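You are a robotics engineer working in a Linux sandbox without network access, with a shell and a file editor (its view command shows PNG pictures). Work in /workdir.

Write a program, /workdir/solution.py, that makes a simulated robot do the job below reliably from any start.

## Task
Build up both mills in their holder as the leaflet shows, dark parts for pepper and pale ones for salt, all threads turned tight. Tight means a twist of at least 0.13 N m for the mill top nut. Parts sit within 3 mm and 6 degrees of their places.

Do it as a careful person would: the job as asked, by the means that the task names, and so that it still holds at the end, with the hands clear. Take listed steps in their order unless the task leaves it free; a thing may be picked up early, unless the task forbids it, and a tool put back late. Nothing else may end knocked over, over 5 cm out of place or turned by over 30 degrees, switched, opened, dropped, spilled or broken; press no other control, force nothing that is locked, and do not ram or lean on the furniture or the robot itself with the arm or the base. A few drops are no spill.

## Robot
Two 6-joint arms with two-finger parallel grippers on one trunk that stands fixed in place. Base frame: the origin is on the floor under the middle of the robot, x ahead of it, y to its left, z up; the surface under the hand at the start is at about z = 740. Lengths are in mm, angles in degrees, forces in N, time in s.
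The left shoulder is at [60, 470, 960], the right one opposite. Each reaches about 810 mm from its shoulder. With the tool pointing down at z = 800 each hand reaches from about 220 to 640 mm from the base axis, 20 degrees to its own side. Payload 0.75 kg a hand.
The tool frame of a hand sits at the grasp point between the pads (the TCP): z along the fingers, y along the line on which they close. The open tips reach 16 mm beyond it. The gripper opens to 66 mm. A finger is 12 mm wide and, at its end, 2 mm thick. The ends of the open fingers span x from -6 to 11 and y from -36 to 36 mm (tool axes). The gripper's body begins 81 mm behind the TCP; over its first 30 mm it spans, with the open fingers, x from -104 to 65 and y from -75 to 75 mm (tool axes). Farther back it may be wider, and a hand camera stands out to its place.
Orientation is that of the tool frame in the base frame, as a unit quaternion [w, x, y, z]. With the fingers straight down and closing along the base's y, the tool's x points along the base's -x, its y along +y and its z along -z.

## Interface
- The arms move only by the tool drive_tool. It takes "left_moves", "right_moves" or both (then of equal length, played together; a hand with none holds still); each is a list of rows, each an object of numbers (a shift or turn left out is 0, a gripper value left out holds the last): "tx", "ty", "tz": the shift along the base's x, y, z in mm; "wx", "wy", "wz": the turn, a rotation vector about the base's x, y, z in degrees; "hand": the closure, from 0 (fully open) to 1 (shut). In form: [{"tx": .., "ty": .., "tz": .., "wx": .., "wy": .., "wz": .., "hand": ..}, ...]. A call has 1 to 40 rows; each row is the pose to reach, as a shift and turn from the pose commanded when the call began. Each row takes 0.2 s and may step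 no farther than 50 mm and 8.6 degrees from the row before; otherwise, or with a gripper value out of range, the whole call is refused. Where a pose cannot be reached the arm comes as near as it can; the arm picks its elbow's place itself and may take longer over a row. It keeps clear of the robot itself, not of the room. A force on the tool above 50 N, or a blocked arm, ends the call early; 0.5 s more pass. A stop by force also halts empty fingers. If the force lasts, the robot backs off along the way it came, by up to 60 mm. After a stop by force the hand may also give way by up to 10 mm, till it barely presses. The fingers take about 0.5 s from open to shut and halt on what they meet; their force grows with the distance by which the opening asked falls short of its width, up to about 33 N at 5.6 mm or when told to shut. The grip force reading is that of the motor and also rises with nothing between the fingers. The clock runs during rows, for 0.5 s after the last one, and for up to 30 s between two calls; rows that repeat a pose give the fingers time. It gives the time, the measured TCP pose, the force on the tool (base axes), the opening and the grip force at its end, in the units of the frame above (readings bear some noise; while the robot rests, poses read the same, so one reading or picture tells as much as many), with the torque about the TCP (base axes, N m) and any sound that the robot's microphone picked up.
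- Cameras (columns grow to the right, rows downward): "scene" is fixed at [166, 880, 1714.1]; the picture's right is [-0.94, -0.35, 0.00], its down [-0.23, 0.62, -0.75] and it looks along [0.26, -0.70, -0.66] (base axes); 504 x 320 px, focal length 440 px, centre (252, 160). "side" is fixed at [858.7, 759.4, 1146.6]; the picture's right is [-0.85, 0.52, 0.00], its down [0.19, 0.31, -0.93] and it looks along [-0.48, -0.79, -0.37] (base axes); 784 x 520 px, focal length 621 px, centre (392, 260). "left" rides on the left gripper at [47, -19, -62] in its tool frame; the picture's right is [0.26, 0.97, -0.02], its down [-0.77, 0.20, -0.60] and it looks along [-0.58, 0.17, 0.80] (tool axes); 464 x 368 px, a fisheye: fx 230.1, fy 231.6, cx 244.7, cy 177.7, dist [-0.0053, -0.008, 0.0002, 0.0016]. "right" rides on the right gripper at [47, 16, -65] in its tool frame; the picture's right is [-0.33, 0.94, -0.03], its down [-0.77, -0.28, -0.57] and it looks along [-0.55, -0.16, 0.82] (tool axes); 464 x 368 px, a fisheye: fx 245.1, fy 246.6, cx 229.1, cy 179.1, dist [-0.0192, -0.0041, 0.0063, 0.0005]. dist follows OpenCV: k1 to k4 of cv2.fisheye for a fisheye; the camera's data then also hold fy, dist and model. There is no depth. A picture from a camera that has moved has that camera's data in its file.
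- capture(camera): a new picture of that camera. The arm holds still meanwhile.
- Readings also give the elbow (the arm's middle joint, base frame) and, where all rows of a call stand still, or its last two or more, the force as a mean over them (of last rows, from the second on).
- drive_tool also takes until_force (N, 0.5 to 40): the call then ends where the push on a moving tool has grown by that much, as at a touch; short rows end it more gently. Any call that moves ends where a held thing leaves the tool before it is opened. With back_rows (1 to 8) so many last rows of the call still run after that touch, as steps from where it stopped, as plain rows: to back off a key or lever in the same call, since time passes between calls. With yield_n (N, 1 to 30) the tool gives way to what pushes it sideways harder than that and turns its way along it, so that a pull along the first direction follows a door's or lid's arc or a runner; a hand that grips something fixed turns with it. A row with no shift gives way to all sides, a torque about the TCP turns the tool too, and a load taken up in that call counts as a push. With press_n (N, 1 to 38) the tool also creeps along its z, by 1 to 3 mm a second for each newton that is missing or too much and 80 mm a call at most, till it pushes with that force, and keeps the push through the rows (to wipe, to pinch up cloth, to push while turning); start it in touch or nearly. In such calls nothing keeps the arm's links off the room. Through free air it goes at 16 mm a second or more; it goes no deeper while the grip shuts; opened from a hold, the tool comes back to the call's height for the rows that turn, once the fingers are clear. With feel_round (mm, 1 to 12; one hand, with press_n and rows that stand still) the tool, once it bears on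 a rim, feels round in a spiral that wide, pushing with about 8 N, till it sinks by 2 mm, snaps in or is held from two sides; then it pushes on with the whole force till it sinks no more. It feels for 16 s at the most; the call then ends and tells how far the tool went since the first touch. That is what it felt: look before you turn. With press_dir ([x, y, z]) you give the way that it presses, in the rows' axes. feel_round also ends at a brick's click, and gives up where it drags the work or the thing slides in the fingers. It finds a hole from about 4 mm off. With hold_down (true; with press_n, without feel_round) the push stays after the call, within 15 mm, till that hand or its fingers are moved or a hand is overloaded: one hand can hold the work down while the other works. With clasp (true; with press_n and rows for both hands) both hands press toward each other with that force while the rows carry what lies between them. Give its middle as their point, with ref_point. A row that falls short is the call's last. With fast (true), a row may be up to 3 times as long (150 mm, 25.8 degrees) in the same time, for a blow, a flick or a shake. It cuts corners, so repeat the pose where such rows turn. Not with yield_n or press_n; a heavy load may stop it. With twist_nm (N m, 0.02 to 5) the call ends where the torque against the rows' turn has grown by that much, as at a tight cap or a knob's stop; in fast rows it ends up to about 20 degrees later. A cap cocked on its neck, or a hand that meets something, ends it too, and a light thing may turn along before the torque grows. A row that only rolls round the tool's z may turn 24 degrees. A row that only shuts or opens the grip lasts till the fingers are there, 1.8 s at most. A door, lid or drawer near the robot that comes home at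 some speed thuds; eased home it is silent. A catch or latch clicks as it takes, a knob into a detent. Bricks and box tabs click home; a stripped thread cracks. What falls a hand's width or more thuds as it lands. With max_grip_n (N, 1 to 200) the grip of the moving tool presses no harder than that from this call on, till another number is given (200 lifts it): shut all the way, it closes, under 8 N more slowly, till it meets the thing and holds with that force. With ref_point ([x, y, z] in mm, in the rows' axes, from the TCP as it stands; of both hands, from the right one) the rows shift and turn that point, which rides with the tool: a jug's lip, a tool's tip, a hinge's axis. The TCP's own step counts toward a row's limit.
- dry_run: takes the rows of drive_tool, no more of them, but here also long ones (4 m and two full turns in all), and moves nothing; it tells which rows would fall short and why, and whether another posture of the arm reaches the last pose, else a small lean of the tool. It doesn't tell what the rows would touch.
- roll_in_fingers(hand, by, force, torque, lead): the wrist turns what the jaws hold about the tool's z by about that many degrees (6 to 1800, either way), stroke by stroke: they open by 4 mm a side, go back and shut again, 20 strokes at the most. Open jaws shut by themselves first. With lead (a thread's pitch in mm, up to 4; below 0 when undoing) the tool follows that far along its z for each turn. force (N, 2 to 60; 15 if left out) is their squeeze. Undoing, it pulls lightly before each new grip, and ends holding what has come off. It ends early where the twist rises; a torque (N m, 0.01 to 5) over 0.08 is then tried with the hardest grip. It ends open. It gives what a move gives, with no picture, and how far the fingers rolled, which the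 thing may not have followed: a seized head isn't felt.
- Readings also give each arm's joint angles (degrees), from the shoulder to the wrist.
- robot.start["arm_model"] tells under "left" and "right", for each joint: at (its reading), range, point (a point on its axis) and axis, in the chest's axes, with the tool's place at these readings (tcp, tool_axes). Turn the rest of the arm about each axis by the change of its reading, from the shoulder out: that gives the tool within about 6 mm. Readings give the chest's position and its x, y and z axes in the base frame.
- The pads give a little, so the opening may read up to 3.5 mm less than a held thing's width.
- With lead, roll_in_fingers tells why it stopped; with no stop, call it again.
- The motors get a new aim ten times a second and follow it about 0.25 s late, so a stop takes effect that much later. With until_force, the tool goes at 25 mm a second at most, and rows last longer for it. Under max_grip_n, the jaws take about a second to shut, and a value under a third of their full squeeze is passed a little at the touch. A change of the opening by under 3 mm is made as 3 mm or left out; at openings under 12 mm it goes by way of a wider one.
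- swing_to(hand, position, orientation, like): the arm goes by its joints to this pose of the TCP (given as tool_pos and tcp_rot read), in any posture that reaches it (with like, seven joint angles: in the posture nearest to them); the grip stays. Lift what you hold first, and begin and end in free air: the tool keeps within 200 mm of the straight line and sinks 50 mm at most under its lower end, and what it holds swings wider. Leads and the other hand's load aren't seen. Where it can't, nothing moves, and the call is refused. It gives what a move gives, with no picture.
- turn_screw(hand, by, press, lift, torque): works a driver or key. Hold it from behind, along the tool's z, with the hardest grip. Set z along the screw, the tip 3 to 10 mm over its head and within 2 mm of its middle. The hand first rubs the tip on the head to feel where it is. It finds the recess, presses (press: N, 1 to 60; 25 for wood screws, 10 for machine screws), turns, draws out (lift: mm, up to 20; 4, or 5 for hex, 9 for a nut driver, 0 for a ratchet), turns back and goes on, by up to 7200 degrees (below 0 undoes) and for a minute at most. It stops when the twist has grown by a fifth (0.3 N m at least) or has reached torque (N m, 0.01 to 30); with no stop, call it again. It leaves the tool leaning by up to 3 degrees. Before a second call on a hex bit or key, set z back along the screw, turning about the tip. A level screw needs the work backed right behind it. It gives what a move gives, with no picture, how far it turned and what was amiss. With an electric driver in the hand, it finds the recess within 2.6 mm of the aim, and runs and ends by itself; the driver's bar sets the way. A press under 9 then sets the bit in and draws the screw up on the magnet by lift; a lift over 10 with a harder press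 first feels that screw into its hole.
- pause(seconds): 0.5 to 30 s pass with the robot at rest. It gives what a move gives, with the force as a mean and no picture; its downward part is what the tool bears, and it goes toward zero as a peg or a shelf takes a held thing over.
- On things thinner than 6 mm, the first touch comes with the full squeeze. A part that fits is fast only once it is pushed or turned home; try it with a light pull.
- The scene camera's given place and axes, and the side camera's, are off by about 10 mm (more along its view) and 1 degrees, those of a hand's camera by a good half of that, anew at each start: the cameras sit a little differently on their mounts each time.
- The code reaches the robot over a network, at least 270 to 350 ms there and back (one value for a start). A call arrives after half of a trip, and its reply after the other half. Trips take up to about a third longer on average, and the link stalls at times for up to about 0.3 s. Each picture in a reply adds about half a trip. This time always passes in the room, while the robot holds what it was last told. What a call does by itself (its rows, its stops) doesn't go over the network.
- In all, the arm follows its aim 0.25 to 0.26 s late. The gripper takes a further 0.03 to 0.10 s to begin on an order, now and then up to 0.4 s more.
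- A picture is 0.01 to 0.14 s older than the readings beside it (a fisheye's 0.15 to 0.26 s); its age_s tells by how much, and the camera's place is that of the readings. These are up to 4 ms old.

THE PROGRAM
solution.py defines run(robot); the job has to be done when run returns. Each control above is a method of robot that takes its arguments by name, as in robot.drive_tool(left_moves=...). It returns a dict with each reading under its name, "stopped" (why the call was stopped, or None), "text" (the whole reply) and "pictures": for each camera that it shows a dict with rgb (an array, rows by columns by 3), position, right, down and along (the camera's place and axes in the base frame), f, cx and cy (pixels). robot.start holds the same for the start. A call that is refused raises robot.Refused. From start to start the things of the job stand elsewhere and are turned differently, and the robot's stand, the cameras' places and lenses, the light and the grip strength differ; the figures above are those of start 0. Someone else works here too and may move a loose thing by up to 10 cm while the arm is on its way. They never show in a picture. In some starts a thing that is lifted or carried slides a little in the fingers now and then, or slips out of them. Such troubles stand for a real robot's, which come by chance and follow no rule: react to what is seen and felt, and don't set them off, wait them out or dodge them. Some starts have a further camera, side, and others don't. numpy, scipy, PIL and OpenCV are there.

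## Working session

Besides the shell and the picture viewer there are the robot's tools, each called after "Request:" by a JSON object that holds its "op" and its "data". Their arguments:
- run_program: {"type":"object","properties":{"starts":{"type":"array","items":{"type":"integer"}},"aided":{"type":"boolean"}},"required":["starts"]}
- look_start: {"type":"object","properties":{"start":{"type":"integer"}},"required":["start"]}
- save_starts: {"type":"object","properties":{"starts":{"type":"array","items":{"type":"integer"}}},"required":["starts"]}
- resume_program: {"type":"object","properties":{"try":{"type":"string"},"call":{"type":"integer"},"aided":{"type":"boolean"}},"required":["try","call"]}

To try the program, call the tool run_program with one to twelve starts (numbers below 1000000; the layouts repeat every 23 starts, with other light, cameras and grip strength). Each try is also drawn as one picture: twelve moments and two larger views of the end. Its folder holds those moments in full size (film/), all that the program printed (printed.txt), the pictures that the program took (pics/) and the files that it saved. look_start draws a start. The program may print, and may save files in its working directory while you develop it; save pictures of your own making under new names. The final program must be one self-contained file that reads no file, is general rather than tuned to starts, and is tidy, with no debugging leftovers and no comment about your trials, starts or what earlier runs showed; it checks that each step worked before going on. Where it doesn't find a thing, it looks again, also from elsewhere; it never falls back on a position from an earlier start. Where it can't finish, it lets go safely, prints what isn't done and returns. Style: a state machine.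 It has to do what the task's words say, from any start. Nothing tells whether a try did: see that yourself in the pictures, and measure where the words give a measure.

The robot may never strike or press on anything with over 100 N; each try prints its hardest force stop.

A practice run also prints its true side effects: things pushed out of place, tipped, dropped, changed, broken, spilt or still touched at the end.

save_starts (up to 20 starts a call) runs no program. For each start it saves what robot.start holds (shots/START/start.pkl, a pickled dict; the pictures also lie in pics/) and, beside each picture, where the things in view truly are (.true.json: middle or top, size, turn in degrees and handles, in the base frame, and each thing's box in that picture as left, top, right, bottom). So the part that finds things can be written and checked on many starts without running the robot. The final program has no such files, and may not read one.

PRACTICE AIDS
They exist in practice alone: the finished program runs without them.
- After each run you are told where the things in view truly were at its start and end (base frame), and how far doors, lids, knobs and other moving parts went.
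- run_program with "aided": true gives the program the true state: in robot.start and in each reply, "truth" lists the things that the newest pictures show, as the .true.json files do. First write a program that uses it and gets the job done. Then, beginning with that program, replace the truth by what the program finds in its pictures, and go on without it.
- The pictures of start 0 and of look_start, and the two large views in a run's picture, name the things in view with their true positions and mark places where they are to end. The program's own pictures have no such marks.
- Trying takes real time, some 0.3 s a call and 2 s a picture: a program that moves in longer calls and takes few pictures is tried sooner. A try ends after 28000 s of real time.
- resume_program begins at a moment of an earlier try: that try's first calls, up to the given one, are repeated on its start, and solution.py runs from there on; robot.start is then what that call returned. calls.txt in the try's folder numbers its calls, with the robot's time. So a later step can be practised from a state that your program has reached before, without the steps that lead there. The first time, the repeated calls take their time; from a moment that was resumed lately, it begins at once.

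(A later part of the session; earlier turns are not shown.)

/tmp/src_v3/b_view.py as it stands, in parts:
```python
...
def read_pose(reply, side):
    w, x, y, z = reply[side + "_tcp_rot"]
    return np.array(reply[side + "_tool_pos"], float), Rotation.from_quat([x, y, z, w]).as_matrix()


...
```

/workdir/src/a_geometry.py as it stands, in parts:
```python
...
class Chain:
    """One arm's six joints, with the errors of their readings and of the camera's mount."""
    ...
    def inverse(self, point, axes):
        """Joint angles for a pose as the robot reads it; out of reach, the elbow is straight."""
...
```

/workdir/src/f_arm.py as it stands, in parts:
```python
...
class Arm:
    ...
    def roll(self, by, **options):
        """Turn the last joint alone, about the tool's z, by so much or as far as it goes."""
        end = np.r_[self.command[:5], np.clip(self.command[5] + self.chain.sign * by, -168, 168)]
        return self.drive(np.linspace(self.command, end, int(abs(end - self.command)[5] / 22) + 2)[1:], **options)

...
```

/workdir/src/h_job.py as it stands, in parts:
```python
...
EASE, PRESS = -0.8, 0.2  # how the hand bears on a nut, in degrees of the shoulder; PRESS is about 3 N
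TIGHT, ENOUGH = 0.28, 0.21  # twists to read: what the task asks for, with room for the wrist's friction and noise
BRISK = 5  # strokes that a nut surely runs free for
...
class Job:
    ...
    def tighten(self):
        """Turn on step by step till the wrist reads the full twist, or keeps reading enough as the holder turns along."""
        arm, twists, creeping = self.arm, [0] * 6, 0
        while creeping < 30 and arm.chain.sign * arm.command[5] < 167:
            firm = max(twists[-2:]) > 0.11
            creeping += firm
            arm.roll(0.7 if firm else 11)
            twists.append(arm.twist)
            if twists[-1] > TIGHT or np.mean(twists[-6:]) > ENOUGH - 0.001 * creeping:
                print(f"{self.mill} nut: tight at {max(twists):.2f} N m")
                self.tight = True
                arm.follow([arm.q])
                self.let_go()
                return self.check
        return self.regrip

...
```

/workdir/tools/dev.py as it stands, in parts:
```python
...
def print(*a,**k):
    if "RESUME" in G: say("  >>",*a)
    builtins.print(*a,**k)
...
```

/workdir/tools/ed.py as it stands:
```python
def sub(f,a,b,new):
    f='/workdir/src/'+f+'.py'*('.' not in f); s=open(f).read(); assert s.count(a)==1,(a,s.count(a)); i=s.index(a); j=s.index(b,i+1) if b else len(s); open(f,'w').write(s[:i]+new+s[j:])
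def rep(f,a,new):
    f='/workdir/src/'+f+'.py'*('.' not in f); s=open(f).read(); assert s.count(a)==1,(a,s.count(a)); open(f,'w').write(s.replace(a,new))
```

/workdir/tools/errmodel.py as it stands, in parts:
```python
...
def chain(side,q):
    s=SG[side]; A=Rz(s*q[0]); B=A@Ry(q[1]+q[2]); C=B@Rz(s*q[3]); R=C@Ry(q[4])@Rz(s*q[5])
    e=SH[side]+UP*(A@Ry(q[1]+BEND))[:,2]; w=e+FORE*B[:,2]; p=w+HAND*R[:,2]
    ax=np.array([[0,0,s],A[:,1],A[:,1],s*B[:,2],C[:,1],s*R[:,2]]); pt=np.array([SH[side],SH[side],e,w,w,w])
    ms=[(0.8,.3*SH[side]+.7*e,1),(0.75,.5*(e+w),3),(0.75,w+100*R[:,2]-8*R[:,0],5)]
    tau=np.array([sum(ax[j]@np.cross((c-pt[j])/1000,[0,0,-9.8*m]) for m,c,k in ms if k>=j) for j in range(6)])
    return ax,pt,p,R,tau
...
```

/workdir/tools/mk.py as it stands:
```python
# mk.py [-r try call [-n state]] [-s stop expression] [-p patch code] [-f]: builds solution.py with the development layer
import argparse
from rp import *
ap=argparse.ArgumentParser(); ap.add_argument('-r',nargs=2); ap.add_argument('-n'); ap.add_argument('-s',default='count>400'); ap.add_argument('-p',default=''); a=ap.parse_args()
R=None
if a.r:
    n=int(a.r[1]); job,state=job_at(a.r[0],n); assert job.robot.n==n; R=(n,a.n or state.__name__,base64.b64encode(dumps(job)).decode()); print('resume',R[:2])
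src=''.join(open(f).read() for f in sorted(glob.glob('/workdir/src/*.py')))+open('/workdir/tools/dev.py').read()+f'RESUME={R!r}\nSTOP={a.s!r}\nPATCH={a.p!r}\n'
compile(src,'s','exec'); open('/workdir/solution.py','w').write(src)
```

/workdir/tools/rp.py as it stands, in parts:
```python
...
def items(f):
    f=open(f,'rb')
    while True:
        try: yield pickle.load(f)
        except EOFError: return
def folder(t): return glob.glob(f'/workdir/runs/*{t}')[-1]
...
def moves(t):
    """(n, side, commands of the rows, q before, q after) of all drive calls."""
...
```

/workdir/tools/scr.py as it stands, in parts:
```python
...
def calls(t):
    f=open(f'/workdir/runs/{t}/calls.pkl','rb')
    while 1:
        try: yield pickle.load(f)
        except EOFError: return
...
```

```bash
cd /workdir; grep -nE "twists|tight|^[0-9]+ [0-9]+s (tighten|check|pick)" runs/034_start23/dev.txt | cut -c1-260; cat tools/rp.py
```

```text
2:638 0s pick 12 left salt nut None [446.2 285.8 746.3] pitch 0 h 10 
50:724 310s tighten 12
51:   twists 6 0 1 3 3 7 4 3 7 -2 2 2 -1 2 5 7 7 9 6 2 5 0 3 1 1 4 8 10 3 4 2 gap 20.6
57:764 520s tighten 12
58:   twists 2 0 3 6 3 2 4 2 5 -1 -2 -1 -2 2 4 7 6 4 2 9 1 2 1 2 2 10 5 6 3 5 -1 gap 22.2
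64:804 733s tighten 12
65:  >> salt nut: tight at 0.22 N m
66:   twists 2 2 4 -2 4 5 6 8 15 14 16 15 14 12 13 14 14 16 14 20 16 16 16 19 17 22 20 18 18 20 gap 37.0
67:837 947s check 12
73:841 954s pick 13 right pepper nut None [ 481.1 -269.5  753. ] pitch 0 h 10 
121:929 1303s tighten 13
122:   twists 3 4 4 4 1 2 8 5 5 3 5 5 0 4 2 1 5 0 5 -1 5 -1 3 2 1 4 3 10 5 10 4 gap 21.8
128:969 1489s tighten 13
129:   twists 5 7 4 4 6 4 2 5 5 5 10 1 5 2 3 5 4 5 7 0 6 -1 6 6 5 2 -1 3 3 5 4 gap 20.9
135:1009 1694s tighten 13
136:  >> pepper nut: tight at 0.23 N m
137:   twists 7 3 7 5 3 3 -5 4 1 2 0 4 5 5 2 6 8 1 7 6 10 20 16 19 17 20 17 20 19 20 22 23 gap 37.0
138:1044 1909s check 13
150:  >> pepper mill: built up and tight
151:  >> salt mill: built up and tight
# replay of recorded tries, and a kinematic stand-in for the robot
from lib import *
import lib
exec(open('/workdir/tools/dev.py').read(),lib.__dict__); from lib import *
def items(f):
    f=open(f,'rb')
    while True:
        try: yield pickle.load(f)
        except EOFError: return
def folder(t): return glob.glob(f'/workdir/runs/*{t}')[-1]
def decode(r):
    if r.get('pictures'): r={**r,'pictures':{k:{**p,'rgb':cv2.imdecode(p['rgb'],1)} for k,p in r['pictures'].items()}}
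    return r
START=decode(next(items(folder('021_start5')+'/calls.pkl'))[3])
class Replay:
    class Refused(Exception): pass
    def __init__(s,t,n=0,upto=1e9):
        s.C={c[0]:c for c in items(folder(t)+'/calls.pkl')}; s.n=n; s.start=decode(s.C[min(s.C)][3]); s.upto=upto; s.st=None; s.pic={}
    def __getattr__(s,name):
        def call(**kw):
            s.n+=1
            if s.n in s.C and s.n<=s.upto and s.C[s.n][1]==name: return decode(s.C[s.n][3])
            s.upto=0; job=s.job; r={'stopped':'torque grew' if 'twist_nm' in kw and job.strokes>1 else None,'text':''}
            for a in job.arms:
                p,A=a.chain.forward(a.q); gap=a.gap
                if a.side+'_moves' in kw:
                    p,A=a.chain.forward(a.command); rows=kw[a.side+'_moves']; m=rows[-1]; v=np.array([[x[k] for k in('tx','ty','tz','wx','wy','wz')] for x in rows])
                    assert norm(np.diff(np.r_[v[:1]*0,v],axis=0)[:,:3]).max()<50
                    c=a.chain.inverse(p+v[-1,:3],turn(v[-1,3:])@A); p,A=a.chain.forward(np.clip(a.q,c+a.lag(c)[1],c+a.lag(c)[0]))
                    if 'hand' in m: gap=(job.grip.width-.7 if job.release!=66 else 47) if m['hand']==1 else 44 if m['hand']==0 and not v.any() else 66-66*m['hand']
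                if kw.get('hand')==a.side: p,A=a.chain.forward(a.command)
                x,y,z,w=Rotation.from_matrix(A).as_quat(); r.update({a.side+'_moment':[0,0,.3],a.side+'_tool_pos':p,a.side+'_tcp_rot':[w,x,y,z],a.side+'_finger_gap':gap})
                if kw.get('camera')==a.side:
                    pic=START['pictures'][a.side]; B=A@a.mount[1]
                    r['pictures']={a.side:{**pic,'position':p+A@a.mount[0],'right':B[:,0],'down':B[:,1],'along':B[:,2]}}
            return r
        return call
def job_at(t,n,k=0):
    """The job as it was at the last state change up to call n."""
    S=[e for e in items(folder(t)+'/states.pkl') if e[0]<=n]; m,name,b=[e for e in S if e[0]==S[-1][0]][k]; R=Replay(t,m); job=R.job=refresh(loads(b,R),START); return job,getattr(job,name)
def view_at(job,n):
    C=job.robot.C; side=C[n][2]['camera']; a=[a for a in job.arms if a.side==side][0]
    gap=next(C[i][3][side+'_finger_gap'] for i in range(n,-1,-1) if side+'_finger_gap' in C[i][3])
    v=View(decode(C[n][3])['pictures'][side],a.chain,a.mount,gap); v.truth=C[n][3].get('truth'); v.n=n; return v
def captures(job,a,b): return [n for n,c in job.robot.C.items() if a<=n<=b and c[1]=='capture']
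def moves(t):
    """(n, side, commands of the rows, q before, q after) of all drive calls."""
    S={e[0]:e[2] for e in items(folder(t)+'/states.pkl')}; out=[]; cmd={}; q={}
    for n,name,kw,r in items(folder(t)+'/calls.pkl'):
        for side in('left','right'):
            ch=Chain(side)
            if side+'_tool_pos' not in r: continue
            q1=ch.inverse(*read_pose(r,side))
            if name=='swing_to' and kw['hand']==side: cmd[side]=np.delete(kw['like'],2)
            if side+'_moves' in kw:
                p,A=ch.forward(cmd[side]); cs=np.array([cmd[side]]+[ch.inverse(p+[m['tx'],m['ty'],m['tz']],turn([m['wx'],m['wy'],m['wz']])@A) for m in kw[side+'_moves']]); cmd[side]=cs[-1]; out.append((n,side,cs,q[side],q1))
            q[side]=q1
        if n in S: cmd={a.side:a.command for a in loads(S[n],None).arms}
    return out
if __name__=='__main__':
    job,state=job_at(sys.argv[1],int(sys.argv[2])); real=lib.fit
    if len(sys.argv)>3: job.robot.upto=int(sys.argv[3])
    if len(sys.argv)>4: exec(sys.argv[4])
    def fake(th,views,*a,**k):
        if job.robot.upto: return real(th,views,*a,**k)
        real(copy.copy(th),views,*a,**k); th.margin=.5; return th
    lib.fit=fake; o=[]
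    try:
        while state and len(o)<150: o.append(state.__name__); state=job.step(state) if hasattr(job,'step') else state()
    finally: print(*o,job.robot.n)
```

```bash
cd /workdir; cat src/b_view.py src/c_calibrate.py; grep -h "twists" runs/03[0-3]*/dev.txt | awk 'NF>12' | cut -c1-220 | tail -30
```

```text
# ---------------------------------------------------------------- pictures

# Corners of a finger in the tool frame: x, inner and outer y (from the pad), z.
FINGER = np.array([(-1, 0, 5, 15.5), (7, 0, 5, 15.5), (24, 8, 18, -42), (-21, 5, 24, -50),
                   (29, 8, 26, -48), (31, 6, 19, -58), (23, 3, 21, -80), (-14, 5, 20, -80)])


class View:
    """A fisheye picture, with its camera's pose."""

    def __init__(self, picture, chain, mount, gap):
        self.rgb = np.asarray(picture["rgb"], np.uint8)
        self.focal = np.array([picture["f"], picture["fy"]])
        self.middle = np.array([picture["cx"], picture["cy"]]) - 0.5
        self.lens = np.r_[np.asarray(picture["dist"])[::-1], 1]
        self.chain, self.mount, self.gap = chain, mount, gap
        axes = camera_axes(picture) @ mount[1].T
        self.q = chain.inverse(picture["position"] - axes @ mount[0], axes)
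        self.place()
        self.clear = self.clear_pixels()
        self.wood = np.zeros(3)
        self.wood = self.wood_colour()
        dx, dy = (cv2.Scharr(self.tones(), -1, i, 1 - i, scale=1 / 32) for i in (1, 0))
        self.tensor = np.stack([(dx * dx).mean(2), (dx * dy).mean(2), (dy * dy).mean(2)], -1)

    def tones(self):
        return cv2.GaussianBlur(np.sqrt(self.rgb + np.float32(20)) * 20, (0, 0), 0.6)

    def place(self):
        """Take up the arm's present calibration."""
        self.tool, self.tool_axes = self.chain.pose(self.q)
        self.eye = self.tool + self.tool_axes @ (self.mount[0] + self.chain.errors[12:])
        self.axes = self.tool_axes @ turn(self.chain.errors[9:12]) @ self.mount[1]

    def from_tool(self):
        """The same view, placed in the tool frame."""
        view = copy.copy(self)
        view.eye, view.axes = (self.eye - self.tool) @ self.tool_axes, self.tool_axes.T @ self.axes
        return view

    def past(self, held):
        """The same view, without the pixels of a part (in the tool frame) that the hand holds."""
        view = copy.copy(self)
        outline = cv2.convexHull(self.from_tool().project(held.world(held.shape.skin * 1.1)).astype(np.int32))
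        view.clear = cv2.fillPoly(self.clear.copy(), [outline], 0)
        return view

    def project(self, points):
        local = (points - self.eye) @ self.axes
        off = np.hypot(local[..., 0], local[..., 1]) + 1e-9
        theta = np.minimum(np.arctan2(off, local[..., 2]), 1.6)
        return self.middle + self.focal * local[..., :2] * (theta * np.polyval(self.lens, theta ** 2) / off)[..., None]

    def clear_pixels(self):
        """Mask of the pixels that the lens covers and the fingers don't."""
        mask = np.zeros(self.rgb.shape[:2], np.uint8)
        cv2.circle(mask, tuple(self.middle.round().astype(int)), int(self.focal[0] * 1.01), 1, -1)
        for side, piece in itertools.product((-1, 1), (FINGER[:4], FINGER[2:])):
            corners = np.array([(x, side * (self.gap / 2 + y), z) for x, *faces, z in piece for y in faces])
            local = (self.tool + corners @ self.tool_axes.T - self.eye) @ self.axes
            toward = turn_onto(Z, unit(unit(local).mean(0)))
            flat = local @ toward
            hull = cv2.convexHull((flat[:, :2] / np.maximum(flat[:, 2:], 0.1)).astype(np.float32), returnPoints=False)
            ring = local[hull[:, 0]]
            outline = np.linspace(ring, np.roll(ring, -1, 0), 8, axis=1).reshape(-1, 3)
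            cv2.fillPoly(mask, [self.project(self.eye + outline @ self.axes.T).round().astype(np.int32)], 0)
        return cv2.erode(mask, np.ones((7, 7)), borderValue=0)

    def colours(self, uv):
        """Lightness, warmth and greenness at these pixels, each against the table's wood."""
        r, g, b = np.moveaxis(np.log(sample(cv2.blur(self.rgb, (2, 2)), uv + 0.5) + np.float32(12)), -1, 0)
        return np.stack([(r + g + b) / 3, r - b, g - (r + b) / 2], -1) - self.wood

    def wood_colour(self):
        points = floor_grid(TABLE, 10)[2:52, 6:-8]
        points = points[self.sees(points)]
        if len(points) < 20:
            return np.array([5.2, 0.4, 0])
        seen = self.colours(self.project(points))
        seen = seen[seen[:, 0] >= np.percentile(seen[:, 0], 80) - 0.4]
        return np.median(seen[seen[:, 1] >= np.percentile(seen[:, 1], 90) - 0.15], 0)

    def sees(self, points):
        return sample(self.clear, self.project(points)) > 0

    def edge_strength(self, uv, normal):
        """Contrast across the normal, less the contrast along the edge."""
        xx, xy, yy = np.moveaxis(sample(self.tensor, uv), -1, 0)
        nx, ny = normal[..., 0], normal[..., 1]
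        across = np.maximum(xx * nx * nx + 2 * xy * nx * ny + yy * ny * ny, 0)
        return np.sqrt(across), np.sqrt(np.maximum(xx + yy - across, 0))


def camera_axes(picture):
    u, _, v = np.linalg.svd(np.array([picture["right"], picture["down"], picture["along"]], float).T)
    return u @ v


def read_pose(reply, side):
    w, x, y, z = reply[side + "_tcp_rot"]
    return np.array(reply[side + "_tool_pos"], float), Rotation.from_quat([x, y, z, w]).as_matrix()


def read_mount(reply, picture, side):
    point, axes = read_pose(reply, side)
    return (picture["position"] - point) @ axes, axes.T @ camera_axes(picture)


# -------------------------------------------------------- self-calibration

def floor_grid(height, pitch):
    """Points over the work area at one height, rows along x and columns along y."""
    x, y = np.arange(180, 860, pitch), np.arange(-660, 600, pitch)
    return np.stack(np.broadcast_arrays(x[:, None], y, height), -1)


def table_features(view, table):
    """Features of the picture laid flat on the table: places, rays in the camera's axes, descriptors."""
    points = floor_grid(table, 1.25)
    uv = view.project(points)
    mask = sample(view.clear, uv) * (norm(points - view.eye) < 2 * (view.eye[2] - table)).astype(np.float32)
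    grey = sample(np.log(view.rgb @ np.float32([0.2, 0.35, 0.45]) + 10), uv)
    grey -= cv2.GaussianBlur(grey * mask, (0, 0), 10) / (cv2.GaussianBlur(mask, (0, 0), 10) + 1e-4)
    grey = np.uint8(np.clip(128 + 33 * np.arcsinh(grey / 0.03) * mask, 0, 255))
    sift = cv2.SIFT_create(1200, contrastThreshold=0.02, edgeThreshold=8, enable_precise_upscale=True)
    found = sift.detect(grey, cv2.erode(np.uint8(mask), np.ones((9, 9))))
    found, descriptors = sift.compute(grey, [cv2.KeyPoint(*k.pt, k.size, 0, 0, k.octave)
                                             for k in {k.pt: k for k in found}.values() if k.size < 10])
    if len(found) < 2:
        return None
    places = points[0, 0] + 1.25 * np.array([(k.pt[1], k.pt[0], 0) for k in found])
    return places, unit(places - view.eye) @ view.axes, descriptors


def match_features(features):
    pairs, rays = [], []
    for (i, a), (j, b) in itertools.combinations([f for f in enumerate(features) if f[1]], 2):
        distance = (a[2] ** 2).sum(1)[:, None] + (b[2] ** 2).sum(1) - 2 * a[2] @ b[2].T
        best, (first, second) = distance.argmin(1), np.partition(distance, 1, axis=1)[:, :2].T
        good = ((first < 0.5 * second) & (first < 5e4) & (distance.argmin(0)[best] == np.arange(len(best)))
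                & (norm(a[0] - b[0][best]) < 130))
        if good.sum() >= 8:
            pairs += [(i, j)] * good.sum()
            rays.append(np.stack([a[1][good], b[1][best[good]]], 1))
    return np.array(pairs), np.concatenate(rays or [np.zeros((0, 2, 3))])


def calibrate(chains, views, table):
    """Find the joints' and cameras' errors and the table's height from points seen in several views.

    Returns the height and how many matches agree with the result.
    """
    pairs, rays = match_features([table_features(view, table) for view in views])
    if len(pairs) < 200:
        return table, 0
    spread = np.r_[np.tile([1, 1, 1, 2, 2, 3, 6, 6, 6, 0.5, 0.5, 0.5, 6, 6, 6], 2), 1e4]

    def misfit(x):
        """For each match, in pixels: how far its rays miss each other, and the table."""
        chains[0].errors, chains[1].errors = x[:15], x[15:30]
        for view in views:
            view.place()
        eyes = np.array([view.eye for view in views])[pairs]
        a, b = np.einsum("nkij,nkj->kni", np.array([view.axes for view in views])[pairs], rays)
        base = eyes[:, 1] - eyes[:, 0]
        miss = (np.cross(a, b) * base).sum(1) / np.hypot(norm(np.cross(a, base)), norm(np.cross(b, base)))
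        landed = eyes[:, 0] + a * ((x[30] - eyes[:, 0, 2]) / a[:, 2])[:, None]
        rise = (unit(landed - eyes[:, 1]) * unit(np.cross(np.cross(b, base), b))).sum(1)
        return 240 * np.stack([miss, 0.7 * rise])

    x = np.r_[chains[0].errors, chains[1].errors, table]
    for scale in (30, 12, 5, 2, 1, 0.6, 0.5):
        now = misfit(x)
        slope = np.stack([(misfit(x + step) - now) * 100 for step in np.eye(31) / 100], -1)
        flat, change = slope.reshape(-1, 31), np.zeros(31)
        for _ in range(8):
            weight = np.cumprod(1 / (1 + ((now + slope @ change) / (2 * scale)) ** 2) ** 2, 0).ravel() / scale ** 2 / 10
            change = -np.linalg.solve(flat.T * weight @ flat + np.diag(spread ** -2.0),
                                      flat.T @ (weight * now.ravel()) + x / spread ** 2)
        x = x + change
    return x[30], int((abs(misfit(x)) < 1).all(0).sum())
```

```bash
cd /workdir; tools/py <<'E'
M=moves('034_start23') if 0 else None
C={c[0]:c for c in items(folder('034_start23')+'/calls.pkl')}
for side,a,b in(('left',805,836),('right',1025,1043)):
    ch=Chain(side)
    for n in range(a,b):
        r=C[n][3]; q=ch.inverse(*read_pose(r,side)); print(n,'%.1f'%q[5],r[side+'_moment'],r[side+'_contact_force'],r[side+'_finger_gap'],r[side+'_finger_force'],np.round(r[side+'_tool_pos'],1))
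for n in (799,800,801,802,803,838,839,840,1046,1047,1048):
    if C[n][1]=='capture': print(n,[t for t in C[n][3]['truth'] if 'nut' in t['name'] or 'holder' in t['name']])
E
```

```text
805 157.2 [0.24, -0.11, 0.02] [2.3, -3.9, 11.1] 21.8 32.8 [273.9 -11.  917.7]
806 146.0 [0.26, -0.11, 0.02] [0.8, -4.4, 12.9] 21.8 32.5 [274.3 -11.1 917.5]
807 135.0 [-0.25, -0.44, 0.04] [-7.0, 11.9, 6.1] 22.0 33.1 [274.5 -10.9 917.3]
808 124.0 [0.35, -0.11, -0.02] [2.9, -7.3, 12.3] 22.0 33.4 [274.7 -11.6 917.2]
809 113.3 [-0.32, -0.24, 0.04] [-2.7, 6.6, 6.2] 22.0 32.7 [274.7 -11.7 917. ]
810 102.1 [-0.44, -0.22, 0.05] [-3.8, 7.7, 5.8] 22.0 32.6 [274.7 -11.6 916.9]
811 91.4 [-0.25, -0.15, 0.06] [-1.6, 3.7, 7.4] 22.0 33.2 [274.6 -11.6 916.8]
812 80.3 [-0.46, -0.28, 0.08] [-4.0, 7.3, 5.7] 22.0 33.1 [274.4 -11.6 916.7]
813 69.6 [-0.45, -0.25, 0.15] [-3.2, 7.5, 5.2] 22.0 33.5 [274.2 -11.3 916.6]
814 69.1 [-0.17, -0.01, 0.14] [-3.2, 6.7, 6.5] 21.8 33.3 [274.  -11.3 916.6]
815 68.4 [-0.15, -0.02, 0.16] [-3.2, 6.6, 7.1] 21.8 32.8 [274.  -11.3 916.6]
816 67.6 [0.0, 0.09, 0.15] [-2.3, 2.5, 8.3] 21.8 33.3 [274.  -11.3 916.6]
817 67.2 [-0.17, -0.03, 0.14] [-3.0, 6.7, 6.9] 21.8 33.5 [274.1 -11.2 916.6]
818 66.1 [0.26, -0.12, 0.12] [6.1, -11.4, 12.6] 22.0 32.8 [274.  -11.3 916.5]
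819 65.8 [0.03, 0.09, 0.13] [4.7, -9.4, 11.7] 22.0 32.8 [274.  -11.3 916.5]
820 64.6 [0.29, -0.14, 0.14] [6.2, -11.1, 13.3] 22.0 32.7 [273.9 -11.3 916.5]
821 64.4 [0.03, 0.07, 0.14] [4.5, -9.3, 11.9] 22.0 32.8 [273.9 -11.3 916.5]
822 63.6 [0.0, 0.04, 0.16] [3.7, -8.6, 11.1] 22.0 33.1 [273.9 -11.3 916.5]
823 62.9 [0.25, -0.12, 0.14] [6.0, -14.5, 13.8] 22.0 33.4 [273.8 -11.4 916.4]
824 62.1 [-0.03, 0.04, 0.2] [4.0, -8.3, 11.7] 22.0 32.9 [273.9 -11.4 916.4]
825 61.6 [0.11, 0.07, 0.16] [5.9, -12.1, 12.8] 22.0 33.0 [273.9 -11.4 916.4]
826 60.7 [0.03, 0.07, 0.16] [4.3, -9.3, 12.1] 22.0 33.2 [274.  -11.4 916.4]
827 60.3 [0.08, 0.08, 0.16] [4.3, -12.1, 11.6] 22.0 32.8 [274.  -11.4 916.4]
828 59.1 [0.2, -0.02, 0.19] [6.8, -13.6, 14.0] 22.0 32.5 [274.  -11.4 916.3]
829 59.1 [0.08, 0.03, 0.17] [3.8, -9.6, 12.6] 22.0 33.3 [273.9 -11.4 916.4]
830 58.5 [-0.01, 0.03, 0.22] [2.9, -7.8, 12.6] 22.0 33.4 [274.  -11.4 916.3]
831 57.6 [0.04, 0.04, 0.2] [4.1, -8.7, 12.4] 22.0 33.0 [274.1 -11.4 916.3]
832 57.0 [0.0, 0.09, 0.18] [3.3, -7.3, 12.5] 22.0 32.9 [274.1 -11.4 916.3]
833 56.0 [0.22, -0.07, 0.18] [6.6, -13.6, 13.6] 22.0 32.6 [274.  -11.5 916.3]
834 55.1 [-0.04, 0.03, 0.2] [4.2, -8.9, 12.6] 22.0 34.0 [274.  -11.5 916.3]
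835 55.5 [-0.34, 0.04, 0.12] [-3.0, 6.0, -2.8] 22.0 32.9 [274.  -11.5 916.3]
1025 7.1 [0.15, -0.05, 0.06] [-5.2, -7.6, 4.2] 20.8 33.2 [367.  -38.3 911.2]
1026 18.3 [0.13, 0.15, 0.08] [2.5, 5.3, 7.0] 20.8 33.6 [366.9 -37.1 911. ]
1027 29.4 [0.32, 0.0, 0.01] [-3.9, -3.9, 3.8] 20.8 33.2 [365.6 -36.2 911. ]
1028 40.2 [0.29, 0.02, 0.07] [-2.8, -1.6, 4.7] 20.9 33.3 [364.6 -35.9 910.9]
1029 51.3 [0.2, 0.15, 0.06] [-0.1, 1.8, 5.5] 20.9 33.0 [364.5 -35.7 910.9]
1030 62.1 [0.31, 0.08, 0.1] [-0.7, -0.6, 5.6] 21.0 33.3 [364.6 -35.6 910.8]
1031 72.7 [0.29, -0.03, 0.2] [-0.5, 0.2, 6.7] 21.1 32.3 [365.2 -35.3 910.9]
1032 73.7 [0.34, 0.0, 0.16] [-1.8, -1.5, 5.9] 21.0 32.2 [365.3 -35.4 910.9]
1033 74.3 [0.34, 0.03, 0.19] [-1.4, -1.7, 4.6] 21.0 32.8 [365.3 -35.4 910.9]
1034 74.9 [0.19, 0.14, 0.17] [9.5, 11.3, 9.5] 21.0 33.6 [365.4 -35.4 910.9]
1035 75.5 [0.16, 0.14, 0.2] [8.0, 11.8, 9.1] 21.0 33.6 [365.4 -35.4 910.9]
1036 76.1 [0.11, 0.13, 0.17] [8.1, 10.6, 10.6] 21.0 33.0 [365.5 -35.3 910.9]
1037 76.9 [0.06, 0.04, 0.2] [10.4, 15.8, 12.2] 21.0 32.5 [365.5 -35.2 910.8]
1038 77.2 [0.05, 0.06, 0.19] [10.3, 15.6, 12.1] 21.0 32.7 [365.5 -35.2 910.8]
1039 78.1 [0.17, -0.05, 0.2] [7.0, 10.6, 9.9] 21.0 33.0 [365.4 -35.1 910.8]
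1040 78.9 [0.16, -0.02, 0.22] [6.6, 10.3, 10.2] 21.0 32.8 [365.4 -35.1 910.8]
1041 79.3 [0.27, 0.0, 0.23] [6.5, 8.2, 9.6] 21.0 32.9 [365.4 -35.1 910.8]
1042 78.9 [-0.04, 0.17, 0.0] [4.1, 5.5, 1.8] 21.0 32.6 [365.6 -35.1 910.9]
799 [{'name': 'mill holder', 'centre': [321.0, -22.0, 754.0], 'size': [196.0, 93.0, 28.0], 'yaw': 169.0, 'tilt': 0, 'foot_top_z': [740.0, 768.0]}, {'name': 'mill top nut', 'centre': [269.0, -16.0, 901.0], 'size': [23.0, 23.0, 17.0], 'yaw': -74.0, 'tilt': 0, 'foot_top_z': [893.0, 910.0]}, {'name': 'mill top nut', 'centre': [480.0, -268.0, 756.0], 'size': [23.0, 23.0, 17.0], 'yaw': -58.0, 'tilt': 0, 'foot_top_z': [747.0, 765.0]}]
839 [{'name': 'mill holder', 'centre': [321.0, -22.0, 754.0], 'size': [196.0, 93.0, 28.0], 'yaw': 169.0, 'tilt': 0, 'foot_top_z': [740.0, 768.0]}, {'name': 'mill top nut', 'centre': [270.0, -16.0, 901.0], 'size': [23.0, 23.0, 17.0], 'yaw': 174.0, 'tilt': 0, 'foot_top_z': [892.0, 910.0]}, {'name': 'mill top nut', 'centre': [480.0, -268.0, 756.0], 'size': [23.0, 23.0, 17.0], 'yaw': -58.0, 'tilt': 0, 'foot_top_z': [747.0, 765.0]}]
1046 [{'name': 'mill holder', 'centre': [321.0, -22.0, 754.0], 'size': [196.0, 93.0, 28.0], 'yaw': 168.0, 'tilt': 0, 'foot_top_z': [740.0, 768.0]}, {'name': 'mill top nut', 'centre': [269.0, -16.0, 901.0], 'size': [23.0, 23.0, 17.0], 'yaw': 174.0, 'tilt': 0, 'foot_top_z': [892.0, 910.0]}, {'name': 'mill top nut', 'centre': [369.0, -36.0, 901.0], 'size': [23.0, 23.0, 17.0], 'yaw': -74.0, 'tilt': 0, 'foot_top_z': [892.0, 910.0]}]
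1048 [{'name': 'mill holder', 'centre': [321.0, -22.0, 754.0], 'size': [196.0, 93.0, 28.0], 'yaw': 168.0, 'tilt': 0, 'foot_top_z': [740.0, 768.0]}, {'name': 'mill top nut', 'centre': [269.0, -16.0, 901.0], 'size': [23.0, 23.0, 17.0], 'yaw': 174.0, 'tilt': 0, 'foot_top_z': [892.0, 910.0]}, {'name': 'mill top nut', 'centre': [369.0, -36.0, 901.0], 'size': [23.0, 23.0, 17.0], 'yaw': -74.0, 'tilt': 0, 'foot_top_z': [892.0, 910.0]}]
```

```bash
cd /workdir/tools; cp -r ../src /tmp/src_v4; python3 - <<'E'
from ed import *
rep('h_job','''TIGHT, ENOUGH = 0.28, 0.21 ''','''TIGHT, ENOUGH = 0.25, 0.18 ''')
rep('h_job','''        arm, twists, creeping = self.arm, [0] * 6, 0
        while creeping < 30 and arm.chain.sign * arm.command[5] < 167:
            firm = max(twists[-2:]) > 0.11
            creeping += firm
            arm.roll(0.7 if firm else 11)
            twists.append(arm.twist)
            if twists[-1] > TIGHT or np.mean(twists[-6:]) > ENOUGH - 0.001 * creeping:
                print(f"{self.mill} nut: tight at {max(twists):.2f} N m")
''','''        arm, twists, creeping = self.arm, [0] * 3, 0
        while creeping < 24 and arm.chain.sign * arm.command[5] < 167:
            firm = np.mean(twists[-2:]) > 0.1 or twists[-1] > 0.13
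            creeping += firm
            arm.roll(2.5 if firm else 15)
            twists.append(arm.twist)
            if np.mean(twists[-3:]) > TIGHT or sum(twist > ENOUGH for twist in twists[-12:]) > 6:
                print(f"{self.mill} nut: tight at {np.mean(twists[-3:]):.2f} N m")
''')
E
python3 mk.py -s 'count>300 or job.visits["recover"]>3'
```

```text
(no output)
```

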